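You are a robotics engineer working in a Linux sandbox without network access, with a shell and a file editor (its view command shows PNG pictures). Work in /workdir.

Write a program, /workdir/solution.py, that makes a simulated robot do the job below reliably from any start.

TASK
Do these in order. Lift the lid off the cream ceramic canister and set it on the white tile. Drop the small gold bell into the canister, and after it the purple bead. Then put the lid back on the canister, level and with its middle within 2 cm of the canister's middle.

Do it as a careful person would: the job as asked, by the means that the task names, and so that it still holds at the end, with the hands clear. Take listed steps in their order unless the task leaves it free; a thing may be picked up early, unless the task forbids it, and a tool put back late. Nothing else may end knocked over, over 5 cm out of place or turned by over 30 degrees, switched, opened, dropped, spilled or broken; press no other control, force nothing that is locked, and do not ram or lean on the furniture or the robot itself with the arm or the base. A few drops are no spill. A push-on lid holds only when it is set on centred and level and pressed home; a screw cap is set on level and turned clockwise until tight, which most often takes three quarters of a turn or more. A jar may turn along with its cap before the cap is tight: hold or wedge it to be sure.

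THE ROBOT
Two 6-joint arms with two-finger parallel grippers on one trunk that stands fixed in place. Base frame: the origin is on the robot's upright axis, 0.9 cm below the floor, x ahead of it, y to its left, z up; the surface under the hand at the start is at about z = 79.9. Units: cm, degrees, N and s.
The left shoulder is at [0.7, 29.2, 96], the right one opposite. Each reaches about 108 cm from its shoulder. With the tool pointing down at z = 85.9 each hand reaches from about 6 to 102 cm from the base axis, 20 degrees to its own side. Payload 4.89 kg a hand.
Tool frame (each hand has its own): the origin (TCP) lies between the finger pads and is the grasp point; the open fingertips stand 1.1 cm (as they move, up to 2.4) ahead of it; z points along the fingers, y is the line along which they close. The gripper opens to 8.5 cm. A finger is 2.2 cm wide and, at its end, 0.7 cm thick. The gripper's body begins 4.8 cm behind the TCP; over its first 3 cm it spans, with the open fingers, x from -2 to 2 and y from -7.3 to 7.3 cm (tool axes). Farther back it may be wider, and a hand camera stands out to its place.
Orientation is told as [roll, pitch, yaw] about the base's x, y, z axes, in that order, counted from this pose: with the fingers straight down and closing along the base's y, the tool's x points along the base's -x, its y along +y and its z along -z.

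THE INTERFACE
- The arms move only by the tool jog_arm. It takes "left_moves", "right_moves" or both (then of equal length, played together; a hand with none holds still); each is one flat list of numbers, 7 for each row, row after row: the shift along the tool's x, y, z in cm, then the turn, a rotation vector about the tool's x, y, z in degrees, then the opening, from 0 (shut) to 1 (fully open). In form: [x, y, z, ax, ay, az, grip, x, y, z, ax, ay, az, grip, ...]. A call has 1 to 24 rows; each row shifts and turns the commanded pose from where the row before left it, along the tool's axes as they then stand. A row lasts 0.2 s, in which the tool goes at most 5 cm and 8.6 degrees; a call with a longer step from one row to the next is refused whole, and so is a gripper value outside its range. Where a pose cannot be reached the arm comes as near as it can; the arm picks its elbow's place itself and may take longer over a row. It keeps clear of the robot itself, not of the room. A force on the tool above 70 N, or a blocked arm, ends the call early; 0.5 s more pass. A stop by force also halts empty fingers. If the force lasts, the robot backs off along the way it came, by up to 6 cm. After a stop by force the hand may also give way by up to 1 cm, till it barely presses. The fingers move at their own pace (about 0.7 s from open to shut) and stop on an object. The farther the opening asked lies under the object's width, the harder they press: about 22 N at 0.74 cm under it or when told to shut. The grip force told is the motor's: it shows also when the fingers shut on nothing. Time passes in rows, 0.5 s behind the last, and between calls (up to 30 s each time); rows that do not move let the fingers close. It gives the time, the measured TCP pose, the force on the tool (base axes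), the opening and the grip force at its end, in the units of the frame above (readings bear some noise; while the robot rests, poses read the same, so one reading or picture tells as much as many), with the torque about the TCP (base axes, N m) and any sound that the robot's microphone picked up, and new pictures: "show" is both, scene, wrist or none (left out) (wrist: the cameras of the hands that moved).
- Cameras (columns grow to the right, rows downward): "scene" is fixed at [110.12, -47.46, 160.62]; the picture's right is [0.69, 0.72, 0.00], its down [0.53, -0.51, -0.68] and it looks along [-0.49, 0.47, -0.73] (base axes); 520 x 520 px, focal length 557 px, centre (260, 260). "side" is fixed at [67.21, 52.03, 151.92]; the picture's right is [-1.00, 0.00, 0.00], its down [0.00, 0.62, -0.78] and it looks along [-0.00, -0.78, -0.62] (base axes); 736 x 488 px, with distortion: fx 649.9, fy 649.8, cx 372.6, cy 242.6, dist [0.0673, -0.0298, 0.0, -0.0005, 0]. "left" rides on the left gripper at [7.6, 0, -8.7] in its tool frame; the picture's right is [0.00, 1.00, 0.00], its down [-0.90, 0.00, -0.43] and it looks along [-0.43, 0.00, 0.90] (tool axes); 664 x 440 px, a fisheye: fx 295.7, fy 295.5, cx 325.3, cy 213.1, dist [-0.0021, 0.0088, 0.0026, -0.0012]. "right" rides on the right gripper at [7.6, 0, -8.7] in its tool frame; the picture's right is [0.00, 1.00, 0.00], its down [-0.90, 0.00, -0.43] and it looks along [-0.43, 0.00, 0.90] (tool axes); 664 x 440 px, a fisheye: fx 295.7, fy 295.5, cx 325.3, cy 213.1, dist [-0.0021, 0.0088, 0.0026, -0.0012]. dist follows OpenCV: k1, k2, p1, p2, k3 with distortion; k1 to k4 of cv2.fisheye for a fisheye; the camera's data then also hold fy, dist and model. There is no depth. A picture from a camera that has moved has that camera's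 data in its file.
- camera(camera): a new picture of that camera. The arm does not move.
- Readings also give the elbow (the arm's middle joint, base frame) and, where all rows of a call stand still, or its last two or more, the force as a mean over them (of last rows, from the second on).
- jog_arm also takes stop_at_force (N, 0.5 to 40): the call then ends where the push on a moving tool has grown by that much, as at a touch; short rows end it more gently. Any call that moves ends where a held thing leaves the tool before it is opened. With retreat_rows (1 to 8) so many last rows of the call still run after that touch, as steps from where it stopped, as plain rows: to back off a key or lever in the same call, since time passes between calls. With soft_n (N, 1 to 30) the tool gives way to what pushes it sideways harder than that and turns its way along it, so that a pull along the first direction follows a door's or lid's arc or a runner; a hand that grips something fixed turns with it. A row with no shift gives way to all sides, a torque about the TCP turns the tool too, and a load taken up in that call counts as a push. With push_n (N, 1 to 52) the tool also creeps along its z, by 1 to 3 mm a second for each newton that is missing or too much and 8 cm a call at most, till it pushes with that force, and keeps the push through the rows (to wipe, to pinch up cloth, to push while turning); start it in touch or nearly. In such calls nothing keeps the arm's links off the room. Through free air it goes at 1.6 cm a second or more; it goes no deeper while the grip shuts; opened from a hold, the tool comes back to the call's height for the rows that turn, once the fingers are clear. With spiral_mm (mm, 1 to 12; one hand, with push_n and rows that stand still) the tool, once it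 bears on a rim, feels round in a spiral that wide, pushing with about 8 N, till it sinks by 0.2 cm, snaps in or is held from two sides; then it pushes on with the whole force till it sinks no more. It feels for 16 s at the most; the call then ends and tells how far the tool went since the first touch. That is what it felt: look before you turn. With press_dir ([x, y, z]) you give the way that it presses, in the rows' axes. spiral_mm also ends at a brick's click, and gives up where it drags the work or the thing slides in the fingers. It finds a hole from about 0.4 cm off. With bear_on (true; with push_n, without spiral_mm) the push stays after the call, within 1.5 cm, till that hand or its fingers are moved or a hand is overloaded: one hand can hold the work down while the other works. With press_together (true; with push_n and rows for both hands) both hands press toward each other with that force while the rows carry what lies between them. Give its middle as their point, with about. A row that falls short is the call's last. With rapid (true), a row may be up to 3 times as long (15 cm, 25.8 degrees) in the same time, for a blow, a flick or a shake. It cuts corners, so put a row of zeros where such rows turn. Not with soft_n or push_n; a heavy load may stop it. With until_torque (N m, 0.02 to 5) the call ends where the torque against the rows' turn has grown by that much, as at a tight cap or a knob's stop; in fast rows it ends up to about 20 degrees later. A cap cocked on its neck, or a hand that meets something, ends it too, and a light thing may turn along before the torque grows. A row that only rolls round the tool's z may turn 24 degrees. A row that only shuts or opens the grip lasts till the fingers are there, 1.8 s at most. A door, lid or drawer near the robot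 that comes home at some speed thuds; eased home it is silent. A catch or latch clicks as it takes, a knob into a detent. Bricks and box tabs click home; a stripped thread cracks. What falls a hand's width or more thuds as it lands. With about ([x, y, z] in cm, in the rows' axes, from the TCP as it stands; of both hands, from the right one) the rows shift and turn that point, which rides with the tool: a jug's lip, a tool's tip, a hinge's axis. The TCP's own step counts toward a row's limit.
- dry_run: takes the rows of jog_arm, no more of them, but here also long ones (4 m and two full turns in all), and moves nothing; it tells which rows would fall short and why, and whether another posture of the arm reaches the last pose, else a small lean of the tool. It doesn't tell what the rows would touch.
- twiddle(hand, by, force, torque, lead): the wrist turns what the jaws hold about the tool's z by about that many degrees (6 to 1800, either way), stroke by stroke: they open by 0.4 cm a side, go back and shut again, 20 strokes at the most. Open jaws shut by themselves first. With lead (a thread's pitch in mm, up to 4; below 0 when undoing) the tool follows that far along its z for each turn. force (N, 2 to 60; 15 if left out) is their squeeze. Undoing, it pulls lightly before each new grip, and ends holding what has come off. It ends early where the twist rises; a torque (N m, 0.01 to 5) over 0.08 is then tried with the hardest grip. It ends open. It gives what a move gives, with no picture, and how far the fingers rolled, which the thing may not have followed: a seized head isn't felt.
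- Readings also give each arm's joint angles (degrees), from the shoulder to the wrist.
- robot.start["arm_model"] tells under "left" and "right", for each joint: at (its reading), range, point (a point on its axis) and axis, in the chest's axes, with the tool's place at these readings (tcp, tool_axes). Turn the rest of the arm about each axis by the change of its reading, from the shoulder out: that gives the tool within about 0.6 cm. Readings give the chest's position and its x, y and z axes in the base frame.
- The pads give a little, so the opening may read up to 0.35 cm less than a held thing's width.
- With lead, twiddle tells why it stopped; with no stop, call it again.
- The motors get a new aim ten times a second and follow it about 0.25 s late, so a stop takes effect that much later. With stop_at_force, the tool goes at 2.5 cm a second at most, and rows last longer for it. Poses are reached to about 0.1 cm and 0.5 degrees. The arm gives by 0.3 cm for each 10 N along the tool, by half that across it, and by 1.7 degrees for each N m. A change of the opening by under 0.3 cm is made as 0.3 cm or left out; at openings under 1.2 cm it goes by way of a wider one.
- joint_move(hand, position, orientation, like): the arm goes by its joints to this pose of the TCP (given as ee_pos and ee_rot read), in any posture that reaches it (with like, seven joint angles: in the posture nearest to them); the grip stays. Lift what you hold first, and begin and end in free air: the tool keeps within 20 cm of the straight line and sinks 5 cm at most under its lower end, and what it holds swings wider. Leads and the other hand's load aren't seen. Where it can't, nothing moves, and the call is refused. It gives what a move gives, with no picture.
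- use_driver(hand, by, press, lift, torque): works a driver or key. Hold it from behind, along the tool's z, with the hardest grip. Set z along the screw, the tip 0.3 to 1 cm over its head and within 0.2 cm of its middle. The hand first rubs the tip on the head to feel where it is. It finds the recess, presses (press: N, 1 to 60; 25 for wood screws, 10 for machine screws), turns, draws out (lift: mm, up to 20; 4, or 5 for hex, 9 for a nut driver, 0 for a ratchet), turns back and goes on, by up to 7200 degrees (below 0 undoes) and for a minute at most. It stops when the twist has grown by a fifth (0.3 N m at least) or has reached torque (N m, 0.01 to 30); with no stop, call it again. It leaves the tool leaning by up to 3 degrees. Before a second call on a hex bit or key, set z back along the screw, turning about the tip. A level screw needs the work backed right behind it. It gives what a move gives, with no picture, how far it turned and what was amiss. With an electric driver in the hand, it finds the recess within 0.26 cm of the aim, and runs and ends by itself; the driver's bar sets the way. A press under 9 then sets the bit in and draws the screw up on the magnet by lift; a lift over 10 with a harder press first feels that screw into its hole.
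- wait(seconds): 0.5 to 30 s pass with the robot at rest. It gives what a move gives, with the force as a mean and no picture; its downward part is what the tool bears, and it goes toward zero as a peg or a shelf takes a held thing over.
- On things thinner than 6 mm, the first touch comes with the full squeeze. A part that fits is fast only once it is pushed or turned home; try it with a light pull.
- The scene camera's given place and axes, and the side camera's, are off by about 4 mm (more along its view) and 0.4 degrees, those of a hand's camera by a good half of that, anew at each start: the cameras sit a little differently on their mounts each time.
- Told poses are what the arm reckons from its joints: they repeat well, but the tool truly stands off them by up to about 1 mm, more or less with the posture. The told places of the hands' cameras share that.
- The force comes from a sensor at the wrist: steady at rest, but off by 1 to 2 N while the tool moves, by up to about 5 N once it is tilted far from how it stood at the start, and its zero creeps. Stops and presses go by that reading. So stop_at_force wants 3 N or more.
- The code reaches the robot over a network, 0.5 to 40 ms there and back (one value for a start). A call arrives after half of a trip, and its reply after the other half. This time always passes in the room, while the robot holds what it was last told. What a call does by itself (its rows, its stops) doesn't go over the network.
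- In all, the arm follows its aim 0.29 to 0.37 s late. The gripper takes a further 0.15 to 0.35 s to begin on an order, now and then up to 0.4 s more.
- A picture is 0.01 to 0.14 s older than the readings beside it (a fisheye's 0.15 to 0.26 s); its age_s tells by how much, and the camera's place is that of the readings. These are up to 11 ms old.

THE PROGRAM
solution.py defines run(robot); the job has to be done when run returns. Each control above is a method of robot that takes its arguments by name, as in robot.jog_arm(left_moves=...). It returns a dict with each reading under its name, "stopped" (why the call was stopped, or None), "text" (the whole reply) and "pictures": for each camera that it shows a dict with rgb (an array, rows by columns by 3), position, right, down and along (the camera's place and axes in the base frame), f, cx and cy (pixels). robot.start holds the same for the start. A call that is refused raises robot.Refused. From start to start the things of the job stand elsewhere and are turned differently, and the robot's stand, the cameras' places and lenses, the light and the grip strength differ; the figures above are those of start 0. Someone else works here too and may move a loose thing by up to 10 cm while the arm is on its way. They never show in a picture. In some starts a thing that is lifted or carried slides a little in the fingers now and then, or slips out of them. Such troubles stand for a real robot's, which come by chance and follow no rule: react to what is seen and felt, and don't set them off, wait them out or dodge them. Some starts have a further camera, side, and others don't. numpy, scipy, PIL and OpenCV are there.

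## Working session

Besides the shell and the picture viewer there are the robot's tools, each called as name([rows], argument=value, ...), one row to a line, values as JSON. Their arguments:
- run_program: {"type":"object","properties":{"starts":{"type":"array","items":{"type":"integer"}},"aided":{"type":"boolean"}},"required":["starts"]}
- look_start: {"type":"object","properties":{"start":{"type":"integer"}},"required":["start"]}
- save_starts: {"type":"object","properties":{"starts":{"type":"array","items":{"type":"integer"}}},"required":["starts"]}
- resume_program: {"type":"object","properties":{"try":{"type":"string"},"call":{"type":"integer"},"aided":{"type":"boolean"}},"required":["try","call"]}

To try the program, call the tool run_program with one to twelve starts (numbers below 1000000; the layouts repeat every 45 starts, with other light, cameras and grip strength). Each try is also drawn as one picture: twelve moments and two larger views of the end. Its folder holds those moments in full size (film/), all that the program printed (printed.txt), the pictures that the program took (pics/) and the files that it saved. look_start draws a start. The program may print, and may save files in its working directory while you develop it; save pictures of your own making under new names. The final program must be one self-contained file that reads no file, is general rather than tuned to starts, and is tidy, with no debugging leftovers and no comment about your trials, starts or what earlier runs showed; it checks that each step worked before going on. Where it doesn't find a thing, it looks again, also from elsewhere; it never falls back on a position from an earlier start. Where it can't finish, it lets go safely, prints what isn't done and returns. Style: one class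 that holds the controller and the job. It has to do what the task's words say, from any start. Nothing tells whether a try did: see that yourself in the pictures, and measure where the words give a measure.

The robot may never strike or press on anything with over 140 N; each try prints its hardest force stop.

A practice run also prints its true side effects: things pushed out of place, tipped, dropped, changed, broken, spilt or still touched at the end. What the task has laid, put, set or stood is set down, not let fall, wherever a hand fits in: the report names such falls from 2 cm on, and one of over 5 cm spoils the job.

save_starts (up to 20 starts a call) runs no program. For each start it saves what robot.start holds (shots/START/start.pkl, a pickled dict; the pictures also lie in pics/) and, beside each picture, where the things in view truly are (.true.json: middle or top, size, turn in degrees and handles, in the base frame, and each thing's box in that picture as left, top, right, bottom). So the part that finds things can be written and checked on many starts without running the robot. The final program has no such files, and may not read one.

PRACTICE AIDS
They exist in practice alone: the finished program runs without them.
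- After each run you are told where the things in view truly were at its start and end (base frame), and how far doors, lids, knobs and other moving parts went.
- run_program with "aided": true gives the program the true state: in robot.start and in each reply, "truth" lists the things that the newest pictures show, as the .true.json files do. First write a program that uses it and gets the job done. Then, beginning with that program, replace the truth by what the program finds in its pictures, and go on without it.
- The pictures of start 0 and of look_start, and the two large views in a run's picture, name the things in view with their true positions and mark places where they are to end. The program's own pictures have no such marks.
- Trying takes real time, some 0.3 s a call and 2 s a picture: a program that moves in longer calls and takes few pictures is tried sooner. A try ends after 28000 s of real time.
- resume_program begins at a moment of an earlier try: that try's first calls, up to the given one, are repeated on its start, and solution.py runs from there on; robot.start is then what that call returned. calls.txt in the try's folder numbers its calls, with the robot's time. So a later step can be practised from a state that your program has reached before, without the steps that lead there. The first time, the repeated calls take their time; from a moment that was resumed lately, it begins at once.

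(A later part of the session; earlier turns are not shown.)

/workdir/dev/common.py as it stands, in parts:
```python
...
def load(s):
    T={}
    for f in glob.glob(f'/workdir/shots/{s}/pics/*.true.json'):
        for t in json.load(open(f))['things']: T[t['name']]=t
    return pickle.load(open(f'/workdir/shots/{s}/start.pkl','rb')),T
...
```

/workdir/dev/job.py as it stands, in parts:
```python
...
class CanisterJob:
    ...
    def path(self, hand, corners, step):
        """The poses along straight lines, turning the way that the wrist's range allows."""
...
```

run_program(starts=[32,33,34,35,36,37,38,39,40,41,42,43])

```text
start 32: the program ran to its end; ended at 216 s after 134 calls; force stops 0; side effects: none; picture: runs/016_start32/film.png
truly, at the start (base frame, cm): canister lid middle [94.4, 16.8, 89.7], turned 22.0 degrees; fern tile middle [91.7, -13.2, 78.6], turned 81.0 degrees; jingle bell middle [86.7, 30.4, 79.3], turned 8.0 degrees; canister middle [94.4, 16.8, 83.3], turned 22.0 degrees; wooden bead middle [104.4, 5.5, 79.1], turned 118.0 degrees
truly, at the end (base frame, cm): canister lid middle [94.6, 16.8, 89.7], turned 13.0 degrees; fern tile middle [91.7, -13.2, 78.6], turned 81.0 degrees; canister middle [94.4, 16.8, 83.3], turned 22.0 degrees; wooden bead middle [92.0, 15.8, 79.5], turned 7.0 degrees; quilting ruler middle [71.0, -38.0, 78.5], turned -177.0 degrees; chalk stick middle [81.3, -31.3, 80.7], turned 153.0 degrees
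truly, parts that move: sewing cabinet lid turns from 0 (shut) to 180 (open) degrees: -0 at the start, -0 to -0 on the way, -0 at the end; fourth walnut drawer slides from 0 (shut) to 281 (open) mm: 0 at the start, 0 to 0 on the way, 0 at the end
The job is done.

start 33: the program ran to its end; ended at 192 s after 131 calls; force stops 0; side effects: none; picture: runs/016_start33/film.png
truly, at the start (base frame, cm): canister lid middle [84.4, -6.8, 90.7], turned -2.0 degrees; fern tile middle [85.5, -26.1, 79.5], turned -46.0 degrees; jingle bell middle [85.8, 16.9, 80.2], turned 133.0 degrees; canister middle [84.4, -6.8, 84.2], turned -2.0 degrees; wooden bead middle [92.9, -11.0, 80.0], turned 148.0 degrees
truly, at the end (base frame, cm): canister lid middle [84.4, -6.8, 90.7], turned -7.0 degrees; fern tile middle [85.5, -26.1, 79.5], turned -46.0 degrees; jingle bell middle [82.9, -9.0, 80.3], turned -178.0 degrees; canister middle [84.4, -6.8, 84.2], turned -2.0 degrees; wooden bead middle [84.6, -3.8, 80.4], turned -9.0 degrees; quilting ruler middle [61.7, -47.9, 79.4], turned 178.0 degrees; chalk stick middle [72.5, -42.2, 81.6], turned 148.0 degrees; chalk stick middle [74.3, -43.3, 81.6], turned 148.0 degrees; chalk box middle [74.3, -43.3, 80.8], turned 148.0 degrees; chalk stick middle [76.1, -44.4, 81.6], turned 148.0 degrees
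truly, parts that move: sewing cabinet lid turns from 0 (shut) to 180 (open) degrees: -0 at the start, -0 to -0 on the way, -0 at the end
The job is done.

start 34: the program ran to its end; ended at 348 s after 249 calls; force stops 0; side effects: none; picture: runs/016_start34/film.png
truly, at the start (base frame, cm): canister lid middle [99.8, 9.3, 90.8], turned 85.0 degrees; fern tile middle [85.2, -19.4, 79.7], turned -145.0 degrees; jingle bell middle [80.8, 13.9, 80.4], turned -8.0 degrees; canister middle [99.8, 9.3, 84.4], turned 85.0 degrees; wooden bead middle [97.6, 24.5, 80.2], turned 103.0 degrees; chalk stick middle [72.2, -34.9, 81.8], turned 148.0 degrees
truly, at the end (base frame, cm): canister lid middle [99.8, 9.3, 90.8], turned 91.0 degrees; fern tile middle [85.2, -19.4, 79.7], turned -145.0 degrees; canister middle [99.8, 9.3, 84.4], turned 85.0 degrees; quilting ruler middle [61.3, -40.7, 79.5], turned 178.0 degrees; chalk stick middle [72.2, -34.9, 81.8], turned 148.0 degrees; chalk stick middle [74.0, -36.0, 81.8], turned 148.0 degrees; chalk box middle [74.0, -36.0, 81.0], turned 148.0 degrees; chalk stick middle [75.7, -37.1, 81.8], turned 148.0 degrees
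truly, parts that move: sewing cabinet lid turns from 0 (shut) to 180 (open) degrees: -0 at the start, -0 to -0 on the way, -0 at the end; fourth walnut drawer slides from 0 (shut) to 281 (open) mm: 0 at the start, 0 to 0 on the way, 0 at the end
Trying to drop the bell in: the bell is not where it should be.
Trying to put the lid back on: the lid is not in the fingers.
Trying to put the lid back on: the lid has not sunk into the rim.
The job is done.

start 35: the program ran to its end; ended at 190 s after 131 calls; force stops 0; side effects: none; picture: runs/016_start35/film.png
truly, at the start (base frame, cm): canister lid middle [92.6, -9.0, 89.8], turned -48.0 degrees; fern tile middle [90.0, -26.7, 78.7], turned 128.0 degrees; jingle bell middle [84.7, 11.0, 79.4], turned -100.0 degrees; canister middle [92.6, -9.0, 83.4], turned -48.0 degrees; wooden bead middle [102.0, 10.0, 79.2], turned 111.0 degrees; chalk stick middle [74.2, -45.7, 80.8], turned 145.0 degrees; quilting ruler middle [63.0, -50.8, 78.6], turned 175.0 degrees; chalk stick middle [75.9, -46.9, 80.8], turned 145.0 degrees; chalk box middle [75.9, -46.9, 80.0], turned 145.0 degrees; chalk stick middle [77.6, -48.1, 80.8], turned 145.0 degrees
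truly, at the end (base frame, cm): canister lid middle [92.6, -9.0, 89.8], turned -47.0 degrees; fern tile middle [90.0, -26.7, 78.7], turned 128.0 degrees; jingle bell middle [89.9, -8.0, 79.4], turned -130.0 degrees; canister middle [92.6, -9.0, 83.4], turned -48.0 degrees; wooden bead middle [94.2, -10.2, 79.6], turned -7.0 degrees; quilting ruler middle [63.0, -50.8, 78.6], turned 175.0 degrees; chalk stick middle [74.2, -45.7, 80.8], turned 145.0 degrees; chalk stick middle [75.9, -46.9, 80.8], turned 145.0 degrees; chalk box middle [75.9, -46.9, 80.0], turned 145.0 degrees; chalk stick middle [77.6, -48.1, 80.8], turned 145.0 degrees
truly, parts that move: sewing cabinet lid turns from 0 (shut) to 180 (open) degrees: -0 at the start, -0 to -0 on the way, -0 at the end
The job is done.

start 36: the program ran to its end; ended at 305 s after 211 calls; force stops 0; side effects: none; picture: runs/016_start36/film.png
truly, at the start (base frame, cm): canister lid middle [84.5, 20.2, 89.6], turned 149.0 degrees; fern tile middle [85.1, -17.5, 78.5], turned -16.0 degrees; jingle bell middle [84.7, 30.4, 79.2], turned 109.0 degrees; canister middle [84.5, 20.2, 83.2], turned 149.0 degrees; wooden bead middle [89.9, 11.2, 79.0], turned -46.0 degrees
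truly, at the end (base frame, cm): canister lid middle [84.4, 20.3, 89.6], turned 137.0 degrees; fern tile middle [85.1, -17.5, 78.5], turned -16.0 degrees; canister middle [84.5, 20.2, 83.2], turned 149.0 degrees; quilting ruler middle [62.5, -37.2, 78.3], turned -176.0 degrees; chalk stick middle [72.7, -30.4, 80.6], turned 154.0 degrees; chalk stick middle [74.6, -31.4, 80.6], turned 154.0 degrees; chalk box middle [74.6, -31.4, 79.8], turned 154.0 degrees; chalk stick middle [76.5, -32.3, 80.6], turned 154.0 degrees
truly, parts that move: sewing cabinet lid turns from 0 (shut) to 180 (open) degrees: -0 at the start, -0 to -0 on the way, -0 at the end
Trying to put the lid back on: the lid is not in the fingers.
Trying to put the lid back on: the lid is not in the fingers.
The job is done.

start 37: the program ran to its end; ended at 207 s after 149 calls; force stops 0; side effects: none; picture: runs/016_start37/film.png
truly, at the start (base frame, cm): canister lid middle [85.7, 5.0, 91.3], turned -13.0 degrees; fern tile middle [94.3, -9.0, 80.2], turned 63.0 degrees; jingle bell middle [97.9, 18.8, 80.9], turned 109.0 degrees; canister middle [85.7, 5.0, 84.9], turned -13.0 degrees; wooden bead middle [76.1, 21.4, 80.7], turned -139.0 degrees; quilting ruler middle [65.5, -41.2, 80.1], turned -174.0 degrees; chalk stick middle [75.5, -34.1, 82.3], turned 156.0 degrees; chalk stick middle [77.4, -35.0, 82.3], turned 156.0 degrees; chalk box middle [77.4, -35.0, 81.5], turned 156.0 degrees
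truly, at the end (base frame, cm): canister lid middle [85.7, 5.0, 91.3], turned -12.0 degrees; fern tile middle [94.3, -9.0, 80.2], turned 63.0 degrees; jingle bell middle [88.5, 6.7, 80.9], turned -138.0 degrees; canister middle [85.7, 5.0, 84.9], turned -13.0 degrees; wooden bead middle [85.3, 7.0, 81.1], turned 35.0 degrees; quilting ruler middle [65.5, -41.2, 80.1], turned -174.0 degrees; chalk stick middle [75.5, -34.1, 82.3], turned 156.0 degrees; chalk stick middle [77.4, -35.0, 82.3], turned 156.0 degrees; chalk box middle [77.4, -35.0, 81.5], turned 156.0 degrees; chalk stick middle [79.3, -35.8, 82.3], turned 156.0 degrees
truly, parts that move: sewing cabinet lid turns from 0 (shut) to 180 (open) degrees: -0 at the start, -0 to -0 on the way, -0 at the end
Trying to drop the bead in: the bead is not where it should be.
The job is done.

start 38: the program ran to its end; ended at 192 s after 131 calls; force stops 0; side effects: none; picture: runs/016_start38/film.png
truly, at the start (base frame, cm): canister lid middle [90.4, -4.5, 90.1], turned 33.0 degrees; fern tile middle [94.8, -22.7, 79.0], turned -176.0 degrees; jingle bell middle [89.1, 14.9, 79.7], turned 3.0 degrees; canister middle [90.4, -4.5, 83.7], turned 33.0 degrees; wooden bead middle [91.1, 9.5, 79.5], turned 125.0 degrees; chalk stick middle [77.5, -41.3, 81.1], turned 147.0 degrees; quilting ruler middle [66.5, -46.7, 78.8], turned 177.0 degrees; chalk stick middle [79.3, -42.4, 81.1], turned 147.0 degrees; chalk box middle [79.3, -42.4, 80.3], turned 147.0 degrees; chalk stick middle [81.0, -43.6, 81.1], turned 147.0 degrees
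truly, at the end (base frame, cm): canister lid middle [90.4, -4.5, 90.1], turned 33.0 degrees; fern tile middle [94.8, -22.7, 79.0], turned -176.0 degrees; jingle bell middle [89.4, -7.0, 79.7], turned 21.0 degrees; canister middle [90.4, -4.5, 83.7], turned 33.0 degrees; wooden bead middle [92.2, -4.8, 79.9], turned 85.0 degrees; quilting ruler middle [66.5, -46.7, 78.8], turned 177.0 degrees; chalk stick middle [77.5, -41.3, 81.1], turned 147.0 degrees; chalk stick middle [79.3, -42.4, 81.1], turned 147.0 degrees; chalk box middle [79.3, -42.4, 80.3], turned 147.0 degrees; chalk stick middle [81.0, -43.6, 81.1], turned 147.0 degrees
truly, parts that move: sewing cabinet lid turns from 0 (shut) to 180 (open) degrees: -0 at the start, -0 to -0 on the way, -0 at the end
The job is done.

start 39: the program ran to its end; ended at 191 s after 131 calls; force stops 0; side effects: none; picture: runs/016_start39/film.png
truly, at the start (base frame, cm): canister lid middle [98.1, 12.2, 89.6], turned -119.0 degrees; fern tile middle [93.2, -19.0, 78.5], turned -21.0 degrees; jingle bell middle [87.0, 9.8, 79.2], turned -109.0 degrees; canister middle [98.1, 12.2, 83.2], turned -119.0 degrees; wooden bead middle [93.3, -0.8, 79.0], turned -173.0 degrees; quilting ruler middle [72.9, -40.2, 78.4], turned -174.0 degrees; chalk stick middle [83.0, -33.1, 80.6], turned 156.0 degrees; chalk stick middle [84.9, -34.0, 80.6], turned 156.0 degrees; chalk box middle [84.9, -34.0, 79.8], turned 156.0 degrees; chalk stick middle [86.8, -34.8, 80.6], turned 156.0 degrees
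truly, at the end (base frame, cm): canister lid middle [98.2, 12.2, 89.6], turned -126.0 degrees; fern tile middle [93.2, -19.0, 78.5], turned -21.0 degrees; jingle bell middle [96.7, 10.9, 79.2], turned -135.0 degrees; canister middle [98.1, 12.2, 83.2], turned -119.0 degrees; wooden bead middle [99.5, 10.3, 79.4], turned -64.0 degrees; quilting ruler middle [72.9, -40.2, 78.4], turned -174.0 degrees
truly, parts that move: sewing cabinet lid turns from 0 (shut) to 180 (open) degrees: -0 at the start, -0 to -0 on the way, -0 at the end
The job is done.

start 40: the program ran to its end; ended at 249 s after 174 calls; force stops 0; side effects: none; picture: runs/016_start40/film.png
truly, at the start (base frame, cm): canister lid middle [83.4, -0.4, 90.5], turned -16.0 degrees; fern tile middle [83.9, -27.5, 79.4], turned -22.0 degrees; jingle bell middle [85.2, 7.1, 80.1], turned 175.0 degrees; canister middle [83.4, -0.4, 84.1], turned -16.0 degrees; wooden bead middle [99.4, 0.5, 79.9], turned 85.0 degrees
truly, at the end (base frame, cm): canister lid middle [83.5, -0.5, 90.5], turned -8.0 degrees; fern tile middle [83.9, -27.5, 79.4], turned -22.0 degrees; canister middle [83.4, -0.4, 84.1], turned -16.0 degrees; wooden bead middle [80.9, 0.6, 80.3], turned -159.0 degrees; quilting ruler middle [58.8, -52.1, 79.3], turned 175.0 degrees; chalk stick middle [69.9, -46.9, 81.5], turned 145.0 degrees; chalk stick middle [71.6, -48.1, 81.5], turned 145.0 degrees; chalk box middle [71.6, -48.1, 80.7], turned 145.0 degrees; chalk stick middle [73.4, -49.3, 81.5], turned 145.0 degrees
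truly, parts that move: sewing cabinet lid turns from 0 (shut) to 180 (open) degrees: -0 at the start, -0 to -0 on the way, -0 at the end; fourth walnut drawer slides from 0 (shut) to 281 (open) mm: 0 at the start, 0 to 0 on the way, 0 at the end
Trying to put the lid back on: the lid is not in the fingers.
The job is done.

start 41: the program ran to its end; ended at 196 s after 131 calls; force stops 0; side effects: none; picture: runs/016_start41/film.png
truly, at the start (base frame, cm): canister lid middle [97.9, 9.3, 90.9], turned -34.0 degrees; fern tile middle [91.4, -17.4, 79.8], turned -74.0 degrees; jingle bell middle [88.4, -3.4, 80.5], turned 135.0 degrees; canister middle [97.9, 9.3, 84.5], turned -34.0 degrees; wooden bead middle [86.8, 15.2, 80.3], turned 125.0 degrees
truly, at the end (base frame, cm): canister lid middle [97.9, 9.2, 90.9], turned -41.0 degrees; fern tile middle [91.4, -17.4, 79.8], turned -74.0 degrees; canister middle [97.9, 9.3, 84.5], turned -34.0 degrees; wooden bead middle [99.6, 10.2, 80.7], turned 108.0 degrees; quilting ruler middle [70.7, -39.6, 79.7], turned -177.0 degrees; chalk stick middle [81.0, -33.0, 81.9], turned 153.0 degrees; chalk stick middle [82.9, -33.9, 81.9], turned 153.0 degrees
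truly, parts that move: sewing cabinet lid turns from 0 (shut) to 180 (open) degrees: -0 at the start, -0 to -0 on the way, -0 at the end
The job is done.

start 42: the program ran to its end; ended at 318 s after 225 calls; force stops 0; side effects: none; picture: runs/016_start42/film.png
truly, at the start (base frame, cm): canister lid middle [93.5, 4.3, 89.9], turned 130.0 degrees; fern tile middle [93.5, -16.0, 78.8], turned 4.0 degrees; jingle bell middle [84.8, 18.1, 79.5], turned 77.0 degrees; canister middle [93.5, 4.3, 83.5], turned 130.0 degrees; wooden bead middle [101.7, 25.5, 79.3], turned 14.0 degrees; chalk stick middle [77.0, -37.4, 80.9], turned 152.0 degrees; chalk stick middle [78.8, -38.4, 80.9], turned 152.0 degrees; quilting ruler middle [66.5, -43.8, 78.7], turned -178.0 degrees; chalk box middle [78.8, -38.4, 80.1], turned 152.0 degrees; chalk stick middle [80.7, -39.3, 80.9], turned 152.0 degrees; sewing cabinet lid middle [83.3, -2.0, 77.6], turned to -0.0 degrees (shut 0.0, open 180.0)
truly, at the end (base frame, cm): canister lid middle [93.3, 4.3, 89.9], turned 129.0 degrees; fern tile middle [93.5, -16.0, 78.8], turned 4.0 degrees; jingle bell middle [95.3, 6.4, 79.5], turned -90.0 degrees; canister middle [93.5, 4.3, 83.5], turned 130.0 degrees; wooden bead middle [95.2, 3.1, 79.7], turned 156.0 degrees; quilting ruler middle [66.5, -43.8, 78.7], turned -178.0 degrees; chalk stick middle [77.0, -37.4, 80.9], turned 152.0 degrees; chalk stick middle [78.8, -38.4, 80.9], turned 152.0 degrees; chalk box middle [78.8, -38.4, 80.1], turned 152.0 degrees; chalk stick middle [80.7, -39.3, 80.9], turned 152.0 degrees
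truly, parts that move: sewing cabinet lid turns from 0 (shut) to 180 (open) degrees: -0 at the start, -0 to -0 on the way, -0 at the end
Trying to set the lid on the tile: the lid is not in the fingers.
Trying to put the lid back on: the lid is not in the fingers.
The job is done.

start 43: the program ran to its end; ended at 206 s after 148 calls; force stops 0; side effects: none; picture: runs/016_start43/film.png
truly, at the start (base frame, cm): canister lid middle [91.1, -4.2, 90.5], turned -127.0 degrees; fern tile middle [90.4, -21.2, 79.4], turned 110.0 degrees; jingle bell middle [103.6, 15.0, 80.1], turned -78.0 degrees; canister middle [91.1, -4.2, 84.1], turned -127.0 degrees; wooden bead middle [82.1, 6.2, 79.9], turned -84.0 degrees; quilting ruler middle [61.1, -50.3, 79.3], turned 175.0 degrees; chalk stick middle [72.3, -45.2, 81.5], turned 145.0 degrees; chalk stick middle [74.0, -46.4, 81.5], turned 145.0 degrees
truly, at the end (base frame, cm): canister lid middle [91.0, -4.2, 90.5], turned -127.0 degrees; fern tile middle [90.4, -21.2, 79.4], turned 110.0 degrees; jingle bell middle [89.5, -6.6, 80.1], turned -136.0 degrees; canister middle [91.1, -4.2, 84.1], turned -127.0 degrees; wooden bead middle [91.9, -6.9, 80.3], turned -157.0 degrees; quilting ruler middle [61.1, -50.3, 79.3], turned 175.0 degrees; chalk stick middle [72.3, -45.2, 81.5], turned 145.0 degrees; chalk stick middle [74.0, -46.4, 81.5], turned 145.0 degrees; chalk box middle [74.0, -46.4, 80.7], turned 145.0 degrees; chalk stick middle [75.7, -47.6, 81.5], turned 145.0 degrees
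truly, parts that move: sewing cabinet lid turns from 0 (shut) to 180 (open) degrees: -0 at the start, -0 to -0 on the way, -0 at the end
Trying to drop the bell in: the bell is not where it should be.
The job is done.
```

```bash
cd /workdir && cmp solution.py runs/016_start32/solution.py && cmp solution.py dev/job.py && echo "solution.py is the version that ran" && python3 - <<'E'
import cv2,numpy as np,glob,os,json
def m(files,cols,out,size):
    ims=[]
    for f in files:
        im=cv2.resize(cv2.imread(f),size); cv2.putText(im,f.split('/')[1][9:]+' '+os.path.basename(f)[:-4],(5,18),0,0.55,(0,255,255),2); ims.append(im)
    while len(ims)%cols: ims.append(0*ims[0])
    cv2.imwrite(out,np.vstack([np.hstack(ims[i:i+cols]) for i in range(0,len(ims),cols)]))
C={32:(94.4,16.8),33:(84.4,-6.8),34:(99.8,9.3),35:(92.6,-9),36:(84.5,20.2),37:(85.7,5),38:(90.4,-4.5),39:(98.1,12.2),40:(83.4,-.4),41:(97.9,9.3),42:(93.5,4.3),43:(91.1,-4.2)}
out=[]
for s,c in C.items():
    fs=sorted(f for f in glob.glob(f'runs/016_start{s}/pics/*.png') if f.endswith(('left.png','right.png')))
    P=np.array([json.load(open(f[:-4]+'.json'))['position'] for f in fs])
    over=[i for i in range(len(fs)) if np.linalg.norm(P[i,:2]-c)<5]
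    zmin=P[over,2].min()
    drops=[i for i in over if P[i,2]<zmin+2.5]
    out.append(fs[drops[-1]+1])
m(out,4,'dev/m1.png',(465,308))
sl=[]
for s in (34,36,40,42):
    fs=sorted(glob.glob(f'runs/016_start{s}/pics/*scene.png'));print(s,[os.path.basename(f) for f in fs])
    sl+={34:fs[-2:],36:fs[-2:],40:fs[-1:],42:[fs[1],fs[-1]]}[s]
m(sl,4,'dev/m2.png',(440,440))
mv=[]
for s,k in ((34,1),(37,2),(43,1)):
    fs=sorted(glob.glob(f'runs/016_start{s}/pics/*scene.png'));mv.append(fs[k:k+2])
m([x[0] for x in mv]+[x[1] for x in mv],3,'dev/m3.png',(440,440))
E
```

```text
solution.py is the version that ran
34 ['000_scene.png', '039_scene.png', '058_scene.png', '098_scene.png', '160_scene.png', '222_scene.png']
36 ['000_scene.png', '039_scene.png', '078_scene.png', '142_scene.png', '182_scene.png']
40 ['000_scene.png', '039_scene.png', '080_scene.png', '144_scene.png']
42 ['000_scene.png', '030_scene.png', '100_scene.png', '139_scene.png', '200_scene.png']
```

View /workdir/dev/m1.png

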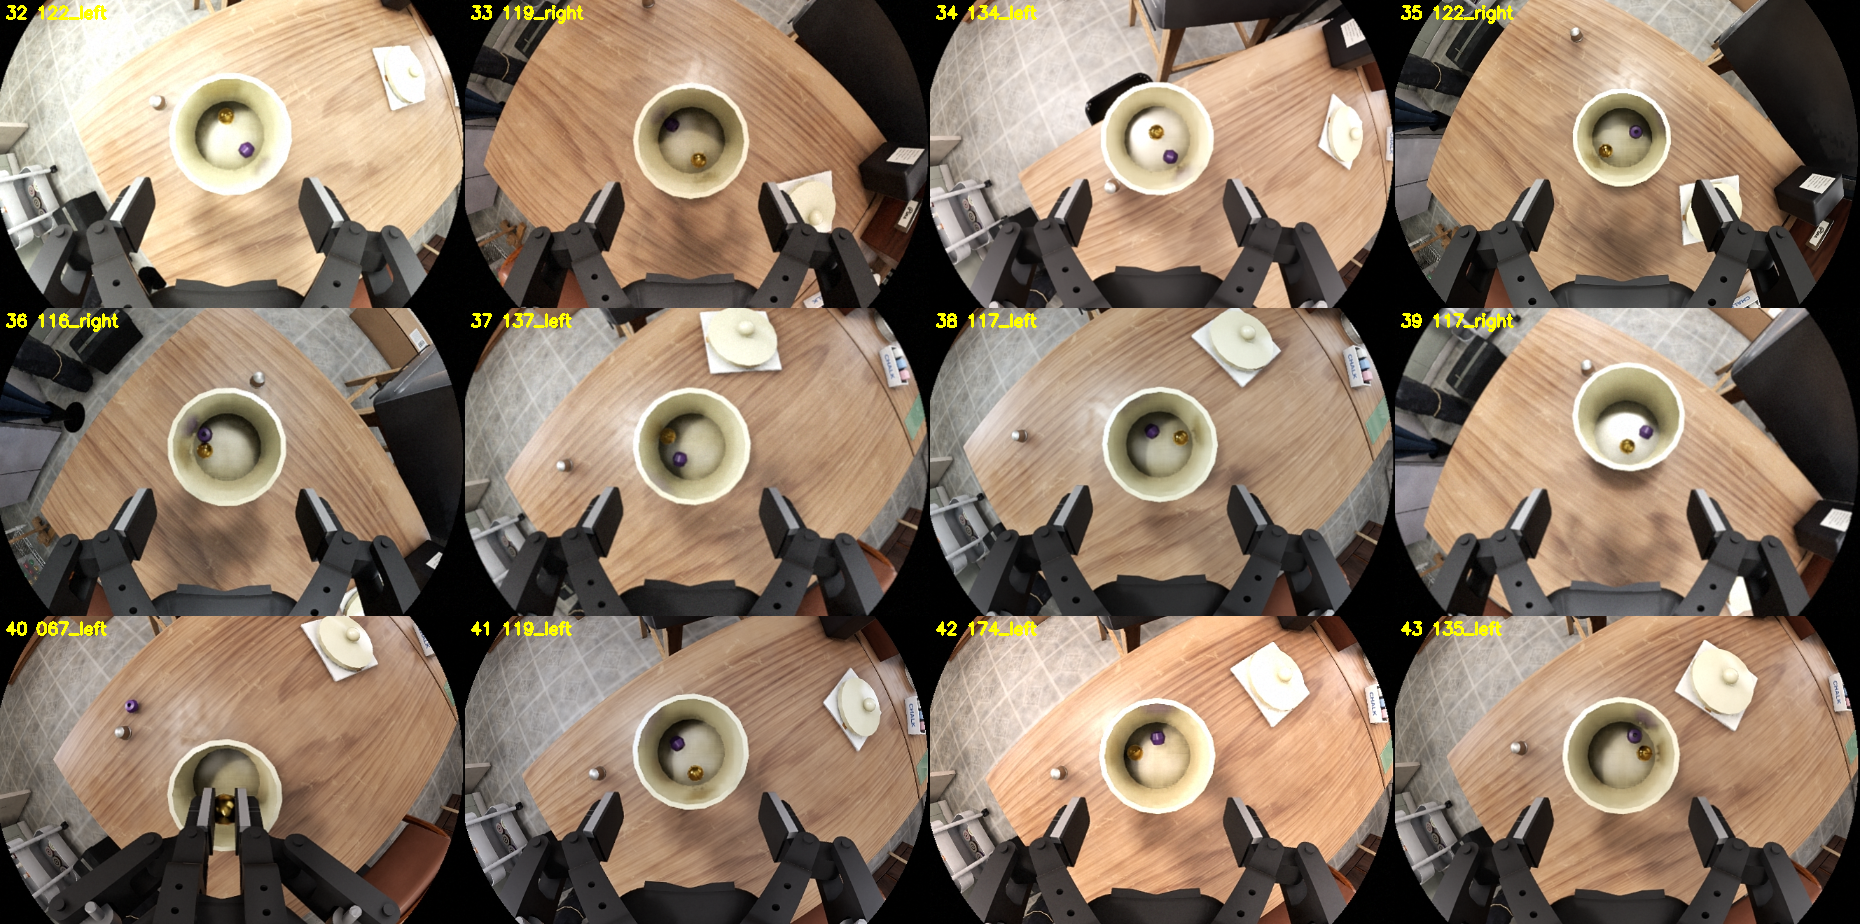

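View /workdir/dev/m2.png

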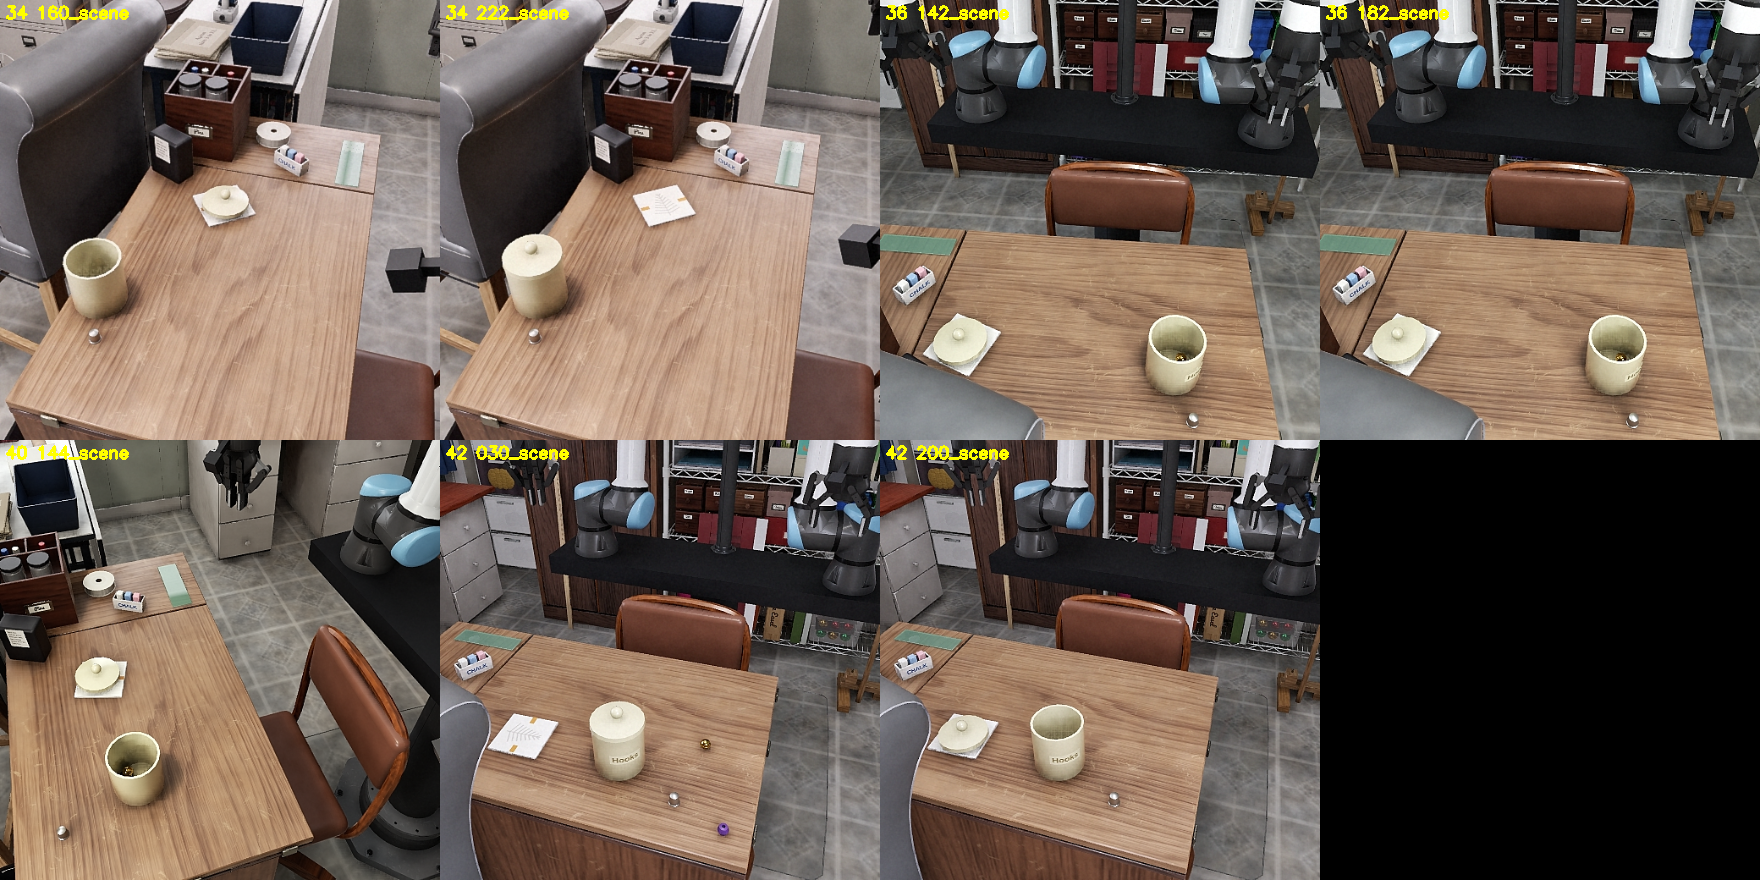

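View /workdir/dev/m3.png

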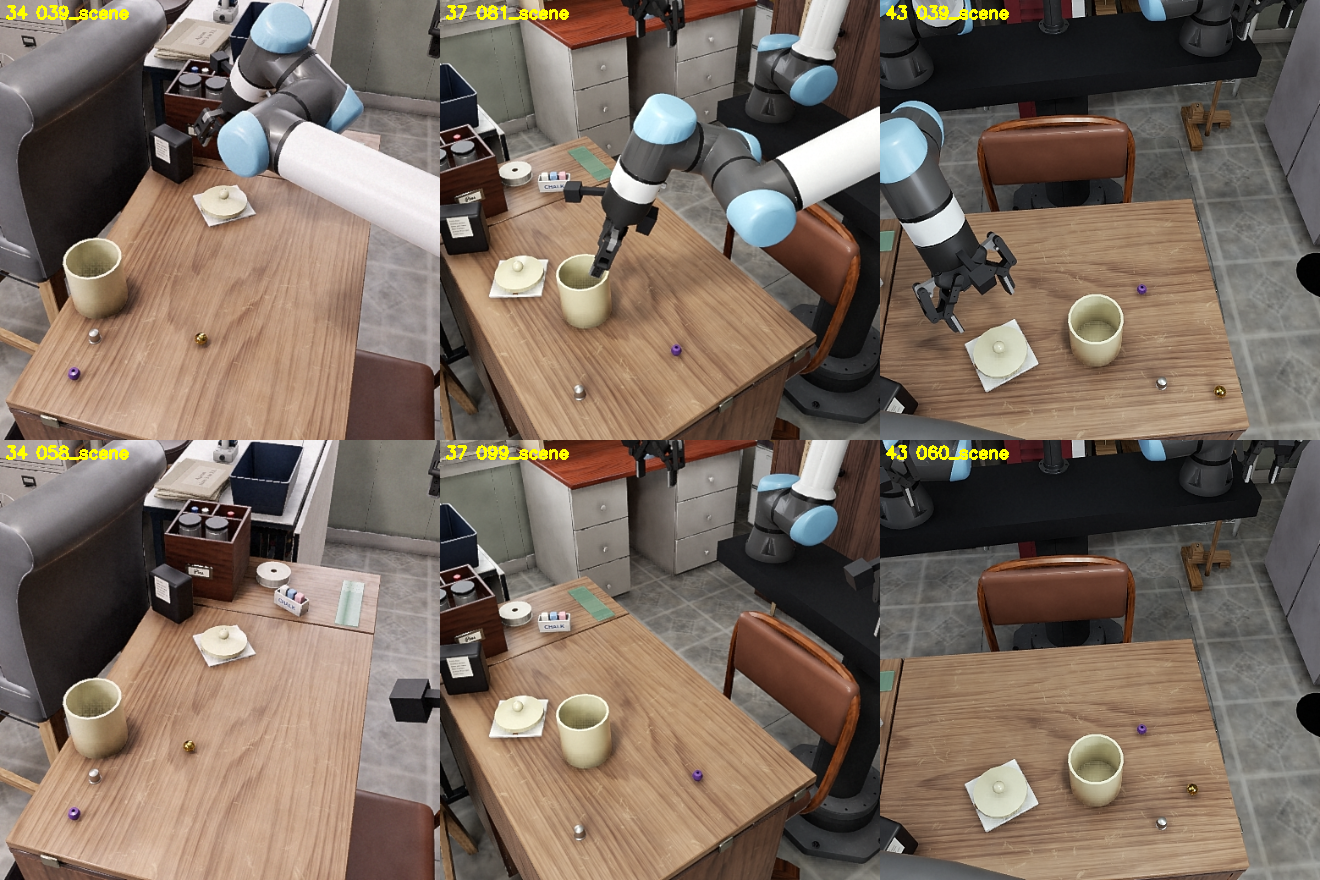

